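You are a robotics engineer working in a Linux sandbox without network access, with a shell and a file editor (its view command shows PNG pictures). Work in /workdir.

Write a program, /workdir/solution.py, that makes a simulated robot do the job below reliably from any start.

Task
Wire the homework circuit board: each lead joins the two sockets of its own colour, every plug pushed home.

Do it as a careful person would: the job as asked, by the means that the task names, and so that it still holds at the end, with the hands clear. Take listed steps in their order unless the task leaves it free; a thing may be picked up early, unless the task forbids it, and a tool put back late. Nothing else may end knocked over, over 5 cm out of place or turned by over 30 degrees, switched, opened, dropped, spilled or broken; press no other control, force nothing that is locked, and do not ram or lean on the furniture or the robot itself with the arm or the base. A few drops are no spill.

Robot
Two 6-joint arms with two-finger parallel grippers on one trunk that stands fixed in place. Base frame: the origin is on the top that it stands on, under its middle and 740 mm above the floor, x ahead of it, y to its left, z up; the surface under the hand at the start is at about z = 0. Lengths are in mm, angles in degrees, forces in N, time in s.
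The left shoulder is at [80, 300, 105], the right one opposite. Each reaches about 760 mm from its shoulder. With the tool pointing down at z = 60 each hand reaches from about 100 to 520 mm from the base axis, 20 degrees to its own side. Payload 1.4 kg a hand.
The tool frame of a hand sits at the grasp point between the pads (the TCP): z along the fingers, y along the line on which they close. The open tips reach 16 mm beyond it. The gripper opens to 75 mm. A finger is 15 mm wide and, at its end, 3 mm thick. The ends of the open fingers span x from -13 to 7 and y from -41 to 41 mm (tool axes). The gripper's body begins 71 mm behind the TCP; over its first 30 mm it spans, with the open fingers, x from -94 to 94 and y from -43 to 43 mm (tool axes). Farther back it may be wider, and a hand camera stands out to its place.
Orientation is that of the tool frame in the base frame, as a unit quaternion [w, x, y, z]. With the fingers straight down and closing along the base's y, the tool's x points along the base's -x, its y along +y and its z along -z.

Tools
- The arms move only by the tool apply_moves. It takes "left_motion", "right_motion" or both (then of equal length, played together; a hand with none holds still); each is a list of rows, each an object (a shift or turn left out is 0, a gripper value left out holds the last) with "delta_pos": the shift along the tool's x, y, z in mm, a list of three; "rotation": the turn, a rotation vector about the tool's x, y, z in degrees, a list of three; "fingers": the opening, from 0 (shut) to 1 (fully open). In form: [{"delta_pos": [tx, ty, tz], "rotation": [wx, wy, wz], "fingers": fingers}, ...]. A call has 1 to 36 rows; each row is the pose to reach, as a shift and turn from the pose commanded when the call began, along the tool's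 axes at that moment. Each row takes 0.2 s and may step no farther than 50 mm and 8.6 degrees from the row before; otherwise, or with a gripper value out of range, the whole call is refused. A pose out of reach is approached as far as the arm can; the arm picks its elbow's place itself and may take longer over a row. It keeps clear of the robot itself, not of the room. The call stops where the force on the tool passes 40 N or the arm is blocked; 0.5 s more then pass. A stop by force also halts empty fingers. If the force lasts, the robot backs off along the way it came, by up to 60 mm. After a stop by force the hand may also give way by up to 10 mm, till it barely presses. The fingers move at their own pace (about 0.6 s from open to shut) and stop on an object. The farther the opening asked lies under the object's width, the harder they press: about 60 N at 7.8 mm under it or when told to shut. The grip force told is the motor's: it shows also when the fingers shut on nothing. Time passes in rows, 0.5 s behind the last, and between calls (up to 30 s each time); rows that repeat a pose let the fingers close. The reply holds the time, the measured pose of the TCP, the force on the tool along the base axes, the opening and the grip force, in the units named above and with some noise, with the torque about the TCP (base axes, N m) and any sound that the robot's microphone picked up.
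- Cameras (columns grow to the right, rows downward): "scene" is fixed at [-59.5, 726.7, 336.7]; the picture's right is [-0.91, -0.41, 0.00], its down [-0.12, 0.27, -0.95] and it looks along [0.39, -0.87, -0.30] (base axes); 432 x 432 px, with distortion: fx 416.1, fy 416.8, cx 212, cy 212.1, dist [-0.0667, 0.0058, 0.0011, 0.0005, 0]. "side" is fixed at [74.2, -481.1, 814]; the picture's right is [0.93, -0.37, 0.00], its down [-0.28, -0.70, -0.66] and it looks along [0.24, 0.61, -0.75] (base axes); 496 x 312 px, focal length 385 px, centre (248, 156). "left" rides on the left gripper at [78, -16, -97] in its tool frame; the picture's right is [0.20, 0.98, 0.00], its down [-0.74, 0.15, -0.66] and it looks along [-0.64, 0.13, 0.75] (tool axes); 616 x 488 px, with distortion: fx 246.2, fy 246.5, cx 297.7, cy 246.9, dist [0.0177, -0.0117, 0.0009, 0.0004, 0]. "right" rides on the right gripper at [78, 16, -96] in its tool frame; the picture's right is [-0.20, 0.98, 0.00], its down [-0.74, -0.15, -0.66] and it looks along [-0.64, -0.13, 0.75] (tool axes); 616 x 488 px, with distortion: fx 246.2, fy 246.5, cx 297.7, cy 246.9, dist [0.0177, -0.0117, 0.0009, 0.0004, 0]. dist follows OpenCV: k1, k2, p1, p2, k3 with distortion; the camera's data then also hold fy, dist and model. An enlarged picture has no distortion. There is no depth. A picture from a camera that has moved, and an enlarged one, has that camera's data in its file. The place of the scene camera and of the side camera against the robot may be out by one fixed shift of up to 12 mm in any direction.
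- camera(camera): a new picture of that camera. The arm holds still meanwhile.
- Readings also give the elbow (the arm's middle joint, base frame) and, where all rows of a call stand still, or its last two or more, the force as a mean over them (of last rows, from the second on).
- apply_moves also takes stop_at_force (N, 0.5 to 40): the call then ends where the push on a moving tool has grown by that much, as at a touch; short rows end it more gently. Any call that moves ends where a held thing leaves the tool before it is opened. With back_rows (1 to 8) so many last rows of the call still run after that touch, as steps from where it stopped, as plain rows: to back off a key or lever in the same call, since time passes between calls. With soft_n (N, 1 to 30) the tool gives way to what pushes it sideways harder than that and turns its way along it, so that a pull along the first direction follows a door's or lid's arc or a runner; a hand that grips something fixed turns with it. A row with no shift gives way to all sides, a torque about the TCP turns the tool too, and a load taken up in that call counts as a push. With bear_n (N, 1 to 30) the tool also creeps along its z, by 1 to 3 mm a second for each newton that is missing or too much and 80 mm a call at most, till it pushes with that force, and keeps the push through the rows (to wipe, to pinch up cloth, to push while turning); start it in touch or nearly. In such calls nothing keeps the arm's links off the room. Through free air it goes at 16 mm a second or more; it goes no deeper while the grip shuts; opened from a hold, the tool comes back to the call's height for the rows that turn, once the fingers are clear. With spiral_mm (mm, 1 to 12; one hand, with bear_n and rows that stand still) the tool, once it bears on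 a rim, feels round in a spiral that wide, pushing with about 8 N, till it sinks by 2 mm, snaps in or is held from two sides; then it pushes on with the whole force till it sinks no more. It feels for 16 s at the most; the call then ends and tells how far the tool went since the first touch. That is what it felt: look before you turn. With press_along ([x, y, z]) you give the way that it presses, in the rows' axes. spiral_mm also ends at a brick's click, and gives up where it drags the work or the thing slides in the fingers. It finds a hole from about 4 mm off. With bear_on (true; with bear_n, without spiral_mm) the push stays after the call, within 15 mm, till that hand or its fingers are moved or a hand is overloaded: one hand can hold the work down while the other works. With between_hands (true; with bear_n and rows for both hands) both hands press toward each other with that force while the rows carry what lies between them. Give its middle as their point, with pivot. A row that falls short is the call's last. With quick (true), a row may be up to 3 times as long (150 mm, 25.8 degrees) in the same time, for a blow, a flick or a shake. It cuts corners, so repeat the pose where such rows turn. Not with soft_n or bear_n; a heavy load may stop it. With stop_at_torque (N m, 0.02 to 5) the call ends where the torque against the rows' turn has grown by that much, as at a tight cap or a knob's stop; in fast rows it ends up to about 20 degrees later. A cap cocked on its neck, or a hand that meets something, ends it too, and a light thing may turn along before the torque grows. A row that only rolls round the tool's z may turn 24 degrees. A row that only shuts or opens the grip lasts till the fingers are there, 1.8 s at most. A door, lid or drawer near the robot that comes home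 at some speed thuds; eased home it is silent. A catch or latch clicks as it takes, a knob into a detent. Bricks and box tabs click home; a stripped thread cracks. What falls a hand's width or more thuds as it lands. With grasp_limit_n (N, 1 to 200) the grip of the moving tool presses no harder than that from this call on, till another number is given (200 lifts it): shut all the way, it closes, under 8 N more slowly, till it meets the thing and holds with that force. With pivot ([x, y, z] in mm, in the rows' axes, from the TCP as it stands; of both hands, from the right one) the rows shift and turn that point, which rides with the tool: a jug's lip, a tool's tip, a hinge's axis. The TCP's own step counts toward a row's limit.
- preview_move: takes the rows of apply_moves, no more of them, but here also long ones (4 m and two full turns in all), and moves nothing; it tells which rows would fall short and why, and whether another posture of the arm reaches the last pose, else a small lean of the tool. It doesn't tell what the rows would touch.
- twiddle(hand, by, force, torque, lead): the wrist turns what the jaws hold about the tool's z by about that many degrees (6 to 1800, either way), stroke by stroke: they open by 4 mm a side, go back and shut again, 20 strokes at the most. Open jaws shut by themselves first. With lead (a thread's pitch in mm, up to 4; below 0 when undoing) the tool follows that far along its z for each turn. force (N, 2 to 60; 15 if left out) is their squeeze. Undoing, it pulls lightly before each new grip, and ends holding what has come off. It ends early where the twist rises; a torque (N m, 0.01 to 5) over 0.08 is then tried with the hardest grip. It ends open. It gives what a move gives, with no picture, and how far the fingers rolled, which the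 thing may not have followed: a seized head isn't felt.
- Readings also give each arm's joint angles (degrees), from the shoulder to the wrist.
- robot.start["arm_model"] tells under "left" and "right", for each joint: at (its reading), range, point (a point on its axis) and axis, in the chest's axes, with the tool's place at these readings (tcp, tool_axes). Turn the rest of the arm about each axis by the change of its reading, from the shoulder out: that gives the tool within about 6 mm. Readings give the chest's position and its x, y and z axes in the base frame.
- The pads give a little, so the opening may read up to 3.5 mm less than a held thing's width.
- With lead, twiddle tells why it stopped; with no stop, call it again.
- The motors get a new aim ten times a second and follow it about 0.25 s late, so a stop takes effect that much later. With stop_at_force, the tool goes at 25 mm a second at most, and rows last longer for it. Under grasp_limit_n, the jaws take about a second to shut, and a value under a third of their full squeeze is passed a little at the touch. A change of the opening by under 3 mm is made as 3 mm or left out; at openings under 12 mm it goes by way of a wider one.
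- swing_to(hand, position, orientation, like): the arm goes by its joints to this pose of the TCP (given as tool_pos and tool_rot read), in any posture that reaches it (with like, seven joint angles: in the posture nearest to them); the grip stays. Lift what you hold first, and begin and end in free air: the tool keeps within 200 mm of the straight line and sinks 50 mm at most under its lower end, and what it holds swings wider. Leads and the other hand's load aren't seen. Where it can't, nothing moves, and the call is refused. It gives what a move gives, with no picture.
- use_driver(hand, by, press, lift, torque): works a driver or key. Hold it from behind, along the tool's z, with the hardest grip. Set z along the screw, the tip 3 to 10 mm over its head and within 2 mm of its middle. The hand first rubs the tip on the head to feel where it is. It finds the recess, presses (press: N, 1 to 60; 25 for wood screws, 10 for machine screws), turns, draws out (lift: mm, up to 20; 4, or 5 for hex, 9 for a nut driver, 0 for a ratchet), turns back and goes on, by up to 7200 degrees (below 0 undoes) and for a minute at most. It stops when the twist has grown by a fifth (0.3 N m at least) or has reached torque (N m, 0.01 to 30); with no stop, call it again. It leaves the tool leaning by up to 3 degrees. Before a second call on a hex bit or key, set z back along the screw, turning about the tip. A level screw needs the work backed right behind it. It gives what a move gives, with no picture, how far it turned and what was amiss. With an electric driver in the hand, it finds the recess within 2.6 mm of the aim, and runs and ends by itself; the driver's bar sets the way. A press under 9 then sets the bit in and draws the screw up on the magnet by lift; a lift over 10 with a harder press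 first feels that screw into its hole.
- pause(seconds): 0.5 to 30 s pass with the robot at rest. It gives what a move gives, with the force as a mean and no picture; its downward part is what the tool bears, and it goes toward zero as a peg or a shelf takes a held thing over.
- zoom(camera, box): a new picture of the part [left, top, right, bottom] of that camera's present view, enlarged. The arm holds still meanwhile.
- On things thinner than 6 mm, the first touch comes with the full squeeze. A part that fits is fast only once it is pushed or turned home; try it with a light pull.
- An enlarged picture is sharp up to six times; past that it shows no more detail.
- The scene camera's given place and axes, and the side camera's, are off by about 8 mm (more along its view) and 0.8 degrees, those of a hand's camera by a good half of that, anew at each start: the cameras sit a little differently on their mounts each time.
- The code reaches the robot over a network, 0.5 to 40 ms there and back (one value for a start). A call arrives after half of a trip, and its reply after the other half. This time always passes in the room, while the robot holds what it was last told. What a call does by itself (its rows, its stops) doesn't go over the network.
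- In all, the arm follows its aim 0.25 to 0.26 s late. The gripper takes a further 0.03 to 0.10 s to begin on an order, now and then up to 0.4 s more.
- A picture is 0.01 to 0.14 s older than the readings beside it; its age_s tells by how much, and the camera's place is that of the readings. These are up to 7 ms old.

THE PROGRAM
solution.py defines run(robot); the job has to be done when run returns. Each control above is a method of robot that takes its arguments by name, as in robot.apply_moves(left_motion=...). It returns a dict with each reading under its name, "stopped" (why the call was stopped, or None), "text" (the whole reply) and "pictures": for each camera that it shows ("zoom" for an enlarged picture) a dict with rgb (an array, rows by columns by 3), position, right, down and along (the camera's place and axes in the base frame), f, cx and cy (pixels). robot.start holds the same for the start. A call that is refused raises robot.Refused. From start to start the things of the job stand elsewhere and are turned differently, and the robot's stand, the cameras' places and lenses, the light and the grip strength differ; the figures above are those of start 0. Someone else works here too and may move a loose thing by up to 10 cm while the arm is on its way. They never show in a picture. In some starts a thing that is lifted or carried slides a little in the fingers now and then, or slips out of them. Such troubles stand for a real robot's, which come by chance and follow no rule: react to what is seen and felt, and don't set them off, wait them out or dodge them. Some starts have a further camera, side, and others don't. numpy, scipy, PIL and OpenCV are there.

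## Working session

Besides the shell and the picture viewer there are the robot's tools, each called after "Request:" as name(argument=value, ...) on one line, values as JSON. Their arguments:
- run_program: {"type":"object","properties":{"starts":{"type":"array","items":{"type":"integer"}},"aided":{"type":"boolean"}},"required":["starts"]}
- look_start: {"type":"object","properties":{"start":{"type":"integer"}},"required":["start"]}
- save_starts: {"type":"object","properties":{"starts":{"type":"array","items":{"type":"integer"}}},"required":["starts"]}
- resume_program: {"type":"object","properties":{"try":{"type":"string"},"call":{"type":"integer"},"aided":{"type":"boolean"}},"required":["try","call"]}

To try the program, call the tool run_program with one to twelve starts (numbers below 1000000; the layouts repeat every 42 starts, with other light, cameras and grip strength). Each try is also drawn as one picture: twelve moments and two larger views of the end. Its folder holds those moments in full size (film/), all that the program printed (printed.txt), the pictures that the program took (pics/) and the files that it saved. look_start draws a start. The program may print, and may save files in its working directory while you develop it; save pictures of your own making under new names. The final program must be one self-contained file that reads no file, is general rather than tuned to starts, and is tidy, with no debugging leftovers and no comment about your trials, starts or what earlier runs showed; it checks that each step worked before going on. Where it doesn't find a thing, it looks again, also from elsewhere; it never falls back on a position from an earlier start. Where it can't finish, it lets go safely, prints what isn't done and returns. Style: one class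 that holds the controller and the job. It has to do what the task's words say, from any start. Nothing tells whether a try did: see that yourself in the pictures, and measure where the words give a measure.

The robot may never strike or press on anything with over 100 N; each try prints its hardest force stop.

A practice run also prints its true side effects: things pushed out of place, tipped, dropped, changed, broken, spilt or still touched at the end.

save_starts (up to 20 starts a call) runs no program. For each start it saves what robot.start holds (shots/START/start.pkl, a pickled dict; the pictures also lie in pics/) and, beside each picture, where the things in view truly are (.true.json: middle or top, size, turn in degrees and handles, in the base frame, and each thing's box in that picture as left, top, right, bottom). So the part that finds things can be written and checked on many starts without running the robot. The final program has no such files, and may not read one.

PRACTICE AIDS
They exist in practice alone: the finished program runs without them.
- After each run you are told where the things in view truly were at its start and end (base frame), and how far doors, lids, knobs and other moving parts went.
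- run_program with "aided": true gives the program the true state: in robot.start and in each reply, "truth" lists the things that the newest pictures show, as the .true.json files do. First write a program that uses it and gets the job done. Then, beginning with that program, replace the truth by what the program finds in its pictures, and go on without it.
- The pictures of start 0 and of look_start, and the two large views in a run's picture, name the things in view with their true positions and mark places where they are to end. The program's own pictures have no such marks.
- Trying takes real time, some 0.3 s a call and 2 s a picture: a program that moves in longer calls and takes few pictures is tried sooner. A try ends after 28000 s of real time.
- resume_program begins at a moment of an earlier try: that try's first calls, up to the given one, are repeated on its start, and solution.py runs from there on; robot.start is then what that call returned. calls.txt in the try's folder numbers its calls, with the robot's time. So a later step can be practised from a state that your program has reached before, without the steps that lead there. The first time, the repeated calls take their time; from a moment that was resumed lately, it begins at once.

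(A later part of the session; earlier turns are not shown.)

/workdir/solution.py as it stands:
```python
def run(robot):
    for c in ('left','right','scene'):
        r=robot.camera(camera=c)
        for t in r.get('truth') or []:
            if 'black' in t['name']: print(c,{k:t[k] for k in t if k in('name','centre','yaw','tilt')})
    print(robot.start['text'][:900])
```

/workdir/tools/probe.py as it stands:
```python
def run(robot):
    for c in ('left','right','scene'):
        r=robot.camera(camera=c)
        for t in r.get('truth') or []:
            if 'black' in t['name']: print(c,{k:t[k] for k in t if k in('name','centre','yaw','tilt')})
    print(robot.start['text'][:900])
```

```bash
cd /workdir && cp solution.py tools/probe.py; ls runs | tail -4; ls runs/045_start31 runs/045_start31/pics runs/046_start31/pics; cat tools/mont.py; sed -n 107,146p runs/044_start31/calls.txt | tr '\n' '|'
```

```text
045_start31
046_start31
job_018.py
job_044.py
runs/045_start31:
calls.txt
film
film.png
pics
printed.txt
solution.py

runs/045_start31/pics:
137_zoom.json
137_zoom.png
138_left.json
138_left.png
139_right.json
139_right.png
140_scene.json
140_scene.png

runs/046_start31/pics:
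173_left.json
173_left.png
174_right.json
174_right.png
175_scene.json
175_scene.png
import sys,cv2,numpy as np
def mont(files,cols,out,scale=1.0,labels=None):
    ims=[cv2.imread(f) if isinstance(f,str) else f for f in files]
    ims=[cv2.resize(i,None,fx=scale,fy=scale,interpolation=cv2.INTER_AREA if scale<1 else cv2.INTER_CUBIC) for i in ims]
    h=max(i.shape[0] for i in ims); w=max(i.shape[1] for i in ims)
    rows=(len(ims)+cols-1)//cols
    M=np.zeros((rows*h,cols*w,3),np.uint8)
    for k,i in enumerate(ims):
        r,c=divmod(k,cols); M[r*h:r*h+i.shape[0],c*w:c*w+i.shape[1]]=i
        lab=labels[k] if labels else (files[k] if isinstance(files[k],str) else str(k))
        cv2.putText(M,lab[-34:],(c*w+3,r*h+14),cv2.FONT_HERSHEY_SIMPLEX,0.45,(0,255,255),1)
    cv2.imwrite(out,M)
if __name__=='__main__':
    mont(sys.argv[4:],int(sys.argv[2]),sys.argv[1],float(sys.argv[3]))
107 168.6 s apply_moves|108 173.6 s apply_moves|109 176.1 s apply_moves|110 176.1 s zoom|111 177.5 s apply_moves|112 177.6 s zoom|113 178.9 s apply_moves|114 179.6 s apply_moves|115 180.4 s apply_moves|116 181.3 s apply_moves|117 182.0 s apply_moves|118 182.8 s apply_moves|119 183.5 s apply_moves|120 184.2 s apply_moves|121 185.2 s apply_moves|122 186.2 s apply_moves|123 187.0 s apply_moves|124 187.7 s apply_moves|125 188.4 s apply_moves|126 189.6 s apply_moves|127 190.7 s apply_moves|128 191.6 s apply_moves|129 192.5 s apply_moves|130 193.7 s apply_moves|131 194.8 s apply_moves|132 195.5 s apply_moves|133 196.8 s apply_moves|134 197.5 s apply_moves|135 198.4 s apply_moves|136 199.2 s apply_moves|137 200.1 s apply_moves|138 200.8 s apply_moves|139 201.9 s apply_moves|140 202.8 s apply_moves|141 203.5 s apply_moves|142 204.5 s apply_moves|143 205.6 s apply_moves|144 206.5 s apply_moves|145 207.7 s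 apply_moves|146 210.6 s apply_moves|
```

Request:
resume_program(try="044_start31", call=130, aided=true)

```text
start 31: the program ran to its end; ended at 194 s after 3 calls; force stops 1, the hardest at 50 N; side effects: none; picture: runs/047_start31/film.png
truly, at the start (base frame, mm): yellow test lead middle [153.0, 99.0, 6.0]; yellow banana plug middle [150.0, 226.0, 6.0], turned -5.0 degrees; yellow banana plug middle [190.0, 222.0, 6.0], turned -6.0 degrees; blue test lead middle [237.0, 86.0, 4.0]; blue banana plug middle [221.0, 212.0, 6.0], turned 0.0 degrees; blue banana plug middle [262.0, 212.0, 6.0], turned 0.0 degrees; red test lead middle [308.0, -141.0, 5.0]; red banana plug middle [217.0, -214.0, 6.0], turned 119.0 degrees; red banana plug middle [197.0, -179.0, 6.0], turned 119.0 degrees; black test lead middle [303.0, 94.0, 4.0]; black banana plug middle [290.0, 212.0, 6.0], turned 0.0 degrees; black banana plug middle [331.0, 212.0, 6.0], turned 0.0 degrees; homework circuit board middle [442.0, 170.0, 62.0], turned -100.0 degrees; yellow fish t-shirt middle [426.0, 628.0, 32.0], its own corners (two of the hem, then the upper outer ends) [[408.0, 619.0, 21.0], [429.0, 613.0, 1.0], [445.0, 688.0, 1.0], [450.0, 523.0, 8.0]], the middle of its top edge [488.0, 624.0, 1.0], 19% lying open
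truly, at the end (base frame, mm): yellow test lead middle [153.0, 99.0, 6.0]; yellow banana plug middle [150.0, 226.0, 6.0], turned -5.0 degrees; yellow banana plug middle [190.0, 222.0, 6.0], turned -6.0 degrees; blue test lead middle [239.0, 94.0, 4.0]; blue banana plug middle [220.0, 212.0, 6.0], turned 0.0 degrees; blue banana plug middle [271.0, 228.0, 6.0], turned -5.0 degrees; red test lead middle [308.0, -141.0, 5.0]; red banana plug middle [217.0, -214.0, 6.0], turned 119.0 degrees; red banana plug middle [197.0, -179.0, 6.0], turned 119.0 degrees; black test lead middle [314.0, 155.0, 42.0]; black banana plug middle [430.0, 284.0, 88.0], turned -36.0 degrees; homework circuit board middle [442.0, 170.0, 62.0], turned -100.0 degrees; yellow fish t-shirt middle [426.0, 628.0, 32.0], its own corners (two of the hem, then the upper outer ends) [[408.0, 619.0, 21.0], [429.0, 613.0, 1.0], [445.0, 688.0, 1.0], [450.0, 523.0, 8.0]], the middle of its top edge [488.0, 624.0, 1.0], 19% lying open
left {'name': 'black test lead', 'centre': [314.0, 155.0, 42.0]}
left {'name': 'black banana plug', 'centre': [430.0, 284.0, 88.0], 'yaw': -36.0, 'tilt': 90}
right {'name': 'black test lead', 'centre': [314.0, 155.0, 42.0]}
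right {'name': 'black banana plug', 'centre': [430.0, 284.0, 88.0], 'yaw': -36.0, 'tilt': 90}
scene {'name': 'black test lead', 'centre': [314.0, 155.0, 42.0]}
scene {'name': 'black banana plug', 'centre': [430.0, 284.0, 88.0], 'yaw': -36.0, 'tilt': 90}
time_s: 193.7
left_tool_pos: [269.8, 408.2, 195.7]
left_tool_rot: [0.202, -0.141, 0.968, 0.041]
left_ft_force: [0.3, 0.1, 0.3]
left_mean force: [0.63, -0.65, -0.02]
left_ft_torque: [0.03, 0.0, 0.04]
left_width: 75.0
left_finger_force: 0.0
left_joint angles: [-27.7, -17.7, 0.0, 103.7, 70.5, 86.8, -10.4]
left_elbow: [7.0, 271.9, 356.1]
right_tool_pos: [268.2, 186.5, 30.0]
right_tool_rot: [0.239, -0.621, 0.715, 0.217]
right_ft_force: [-0.7, -0.1, 0.5]
right_mean force: [0.13, 0.48, 0.42]
right_ft_torque: [-0.01, 0.01, -0.01]
right_width: 23.5
right_finger_force: 0.1
right_joint angles: [64.4, 37.1, 0.0, 82.1, 24.6, 78.6, -13.8]
right_elbow: [136.9, -138.0, 315.9]
right joints allow a turn about the tool's z of: [130.0, -100.0]
chest position: [-0.0, -0.0, 105.0]
chest axes: [[1.0, 0.0, 0.0], [0.0, 1.0, 0.0], [0.0, 0.0, 1.0]]
stops so far: 1, the hardest at 50 N
```

```bash
cd /workdir && cat > solution.py <<'E'
def run(robot):
    t=robot.start['text'].split('\n')
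    print(' | '.join(l for l in t if not l.startswith(('left_','chest','right_elbow','right joints','right_joint'))))
    r=robot.zoom(camera='right',box=[188,130,428,320])
    for t in r.get('truth') or []:
        if 'black ban' in t['name'] or 'blue ban' in t['name']: print(t['name'],t['centre'],t['yaw'],t['tilt'])
E
```

```text
(no output)
```

Request:
resume_program(try="044_start31", call=125, aided=true)

```text
start 31: the program ran to its end; ended at 188 s after 1 calls; force stops 0; side effects: circuit blue lead b is still touched; picture: runs/048_start31/film.png
truly, at the start (base frame, mm): yellow test lead middle [153.0, 99.0, 6.0]; yellow banana plug middle [150.0, 226.0, 6.0], turned -5.0 degrees; yellow banana plug middle [190.0, 222.0, 6.0], turned -6.0 degrees; blue test lead middle [237.0, 86.0, 4.0]; blue banana plug middle [221.0, 212.0, 6.0], turned 0.0 degrees; blue banana plug middle [262.0, 212.0, 6.0], turned 0.0 degrees; red test lead middle [308.0, -141.0, 5.0]; red banana plug middle [217.0, -214.0, 6.0], turned 119.0 degrees; red banana plug middle [197.0, -179.0, 6.0], turned 119.0 degrees; black test lead middle [303.0, 94.0, 4.0]; black banana plug middle [290.0, 212.0, 6.0], turned 0.0 degrees; black banana plug middle [331.0, 212.0, 6.0], turned 0.0 degrees; homework circuit board middle [442.0, 170.0, 62.0], turned -100.0 degrees; yellow fish t-shirt middle [426.0, 628.0, 32.0], its own corners (two of the hem, then the upper outer ends) [[408.0, 619.0, 21.0], [429.0, 613.0, 1.0], [445.0, 688.0, 1.0], [450.0, 523.0, 8.0]], the middle of its top edge [488.0, 624.0, 1.0], 19% lying open
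truly, at the end (base frame, mm): yellow test lead middle [153.0, 99.0, 6.0]; yellow banana plug middle [150.0, 226.0, 6.0], turned -5.0 degrees; yellow banana plug middle [190.0, 222.0, 6.0], turned -6.0 degrees; blue test lead middle [235.0, 89.0, 5.0]; blue banana plug middle [221.0, 212.0, 6.0], turned 0.0 degrees; blue banana plug middle [264.0, 217.0, 6.0], turned -4.0 degrees; red test lead middle [308.0, -141.0, 5.0]; red banana plug middle [217.0, -214.0, 6.0], turned 119.0 degrees; red banana plug middle [197.0, -179.0, 6.0], turned 119.0 degrees; black test lead middle [262.0, 62.0, 18.0]; black banana plug middle [276.0, 204.0, 6.0], turned 170.0 degrees; homework circuit board middle [442.0, 170.0, 62.0], turned -100.0 degrees; yellow fish t-shirt middle [426.0, 628.0, 32.0], its own corners (two of the hem, then the upper outer ends) [[408.0, 619.0, 21.0], [429.0, 613.0, 1.0], [445.0, 688.0, 1.0], [450.0, 523.0, 8.0]], the middle of its top edge [488.0, 624.0, 1.0], 19% lying open
time_s: 188.4 | right_tool_pos: [268.9, 182.4, 21.0] | right_tool_rot: [0.227, -0.621, 0.72, 0.211] | right_ft_force: [-1.8, -2.4, 0.3] | right_ft_torque: [0.02, -0.02, -0.02] | right_width: 24.1 | right_finger_force: 0.0
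blue banana plug [221.0, 212.0, 6.0] 0.0 90
blue banana plug [264.0, 217.0, 6.0] -4.0 90
black banana plug [276.0, 204.0, 6.0] 170.0 90
```

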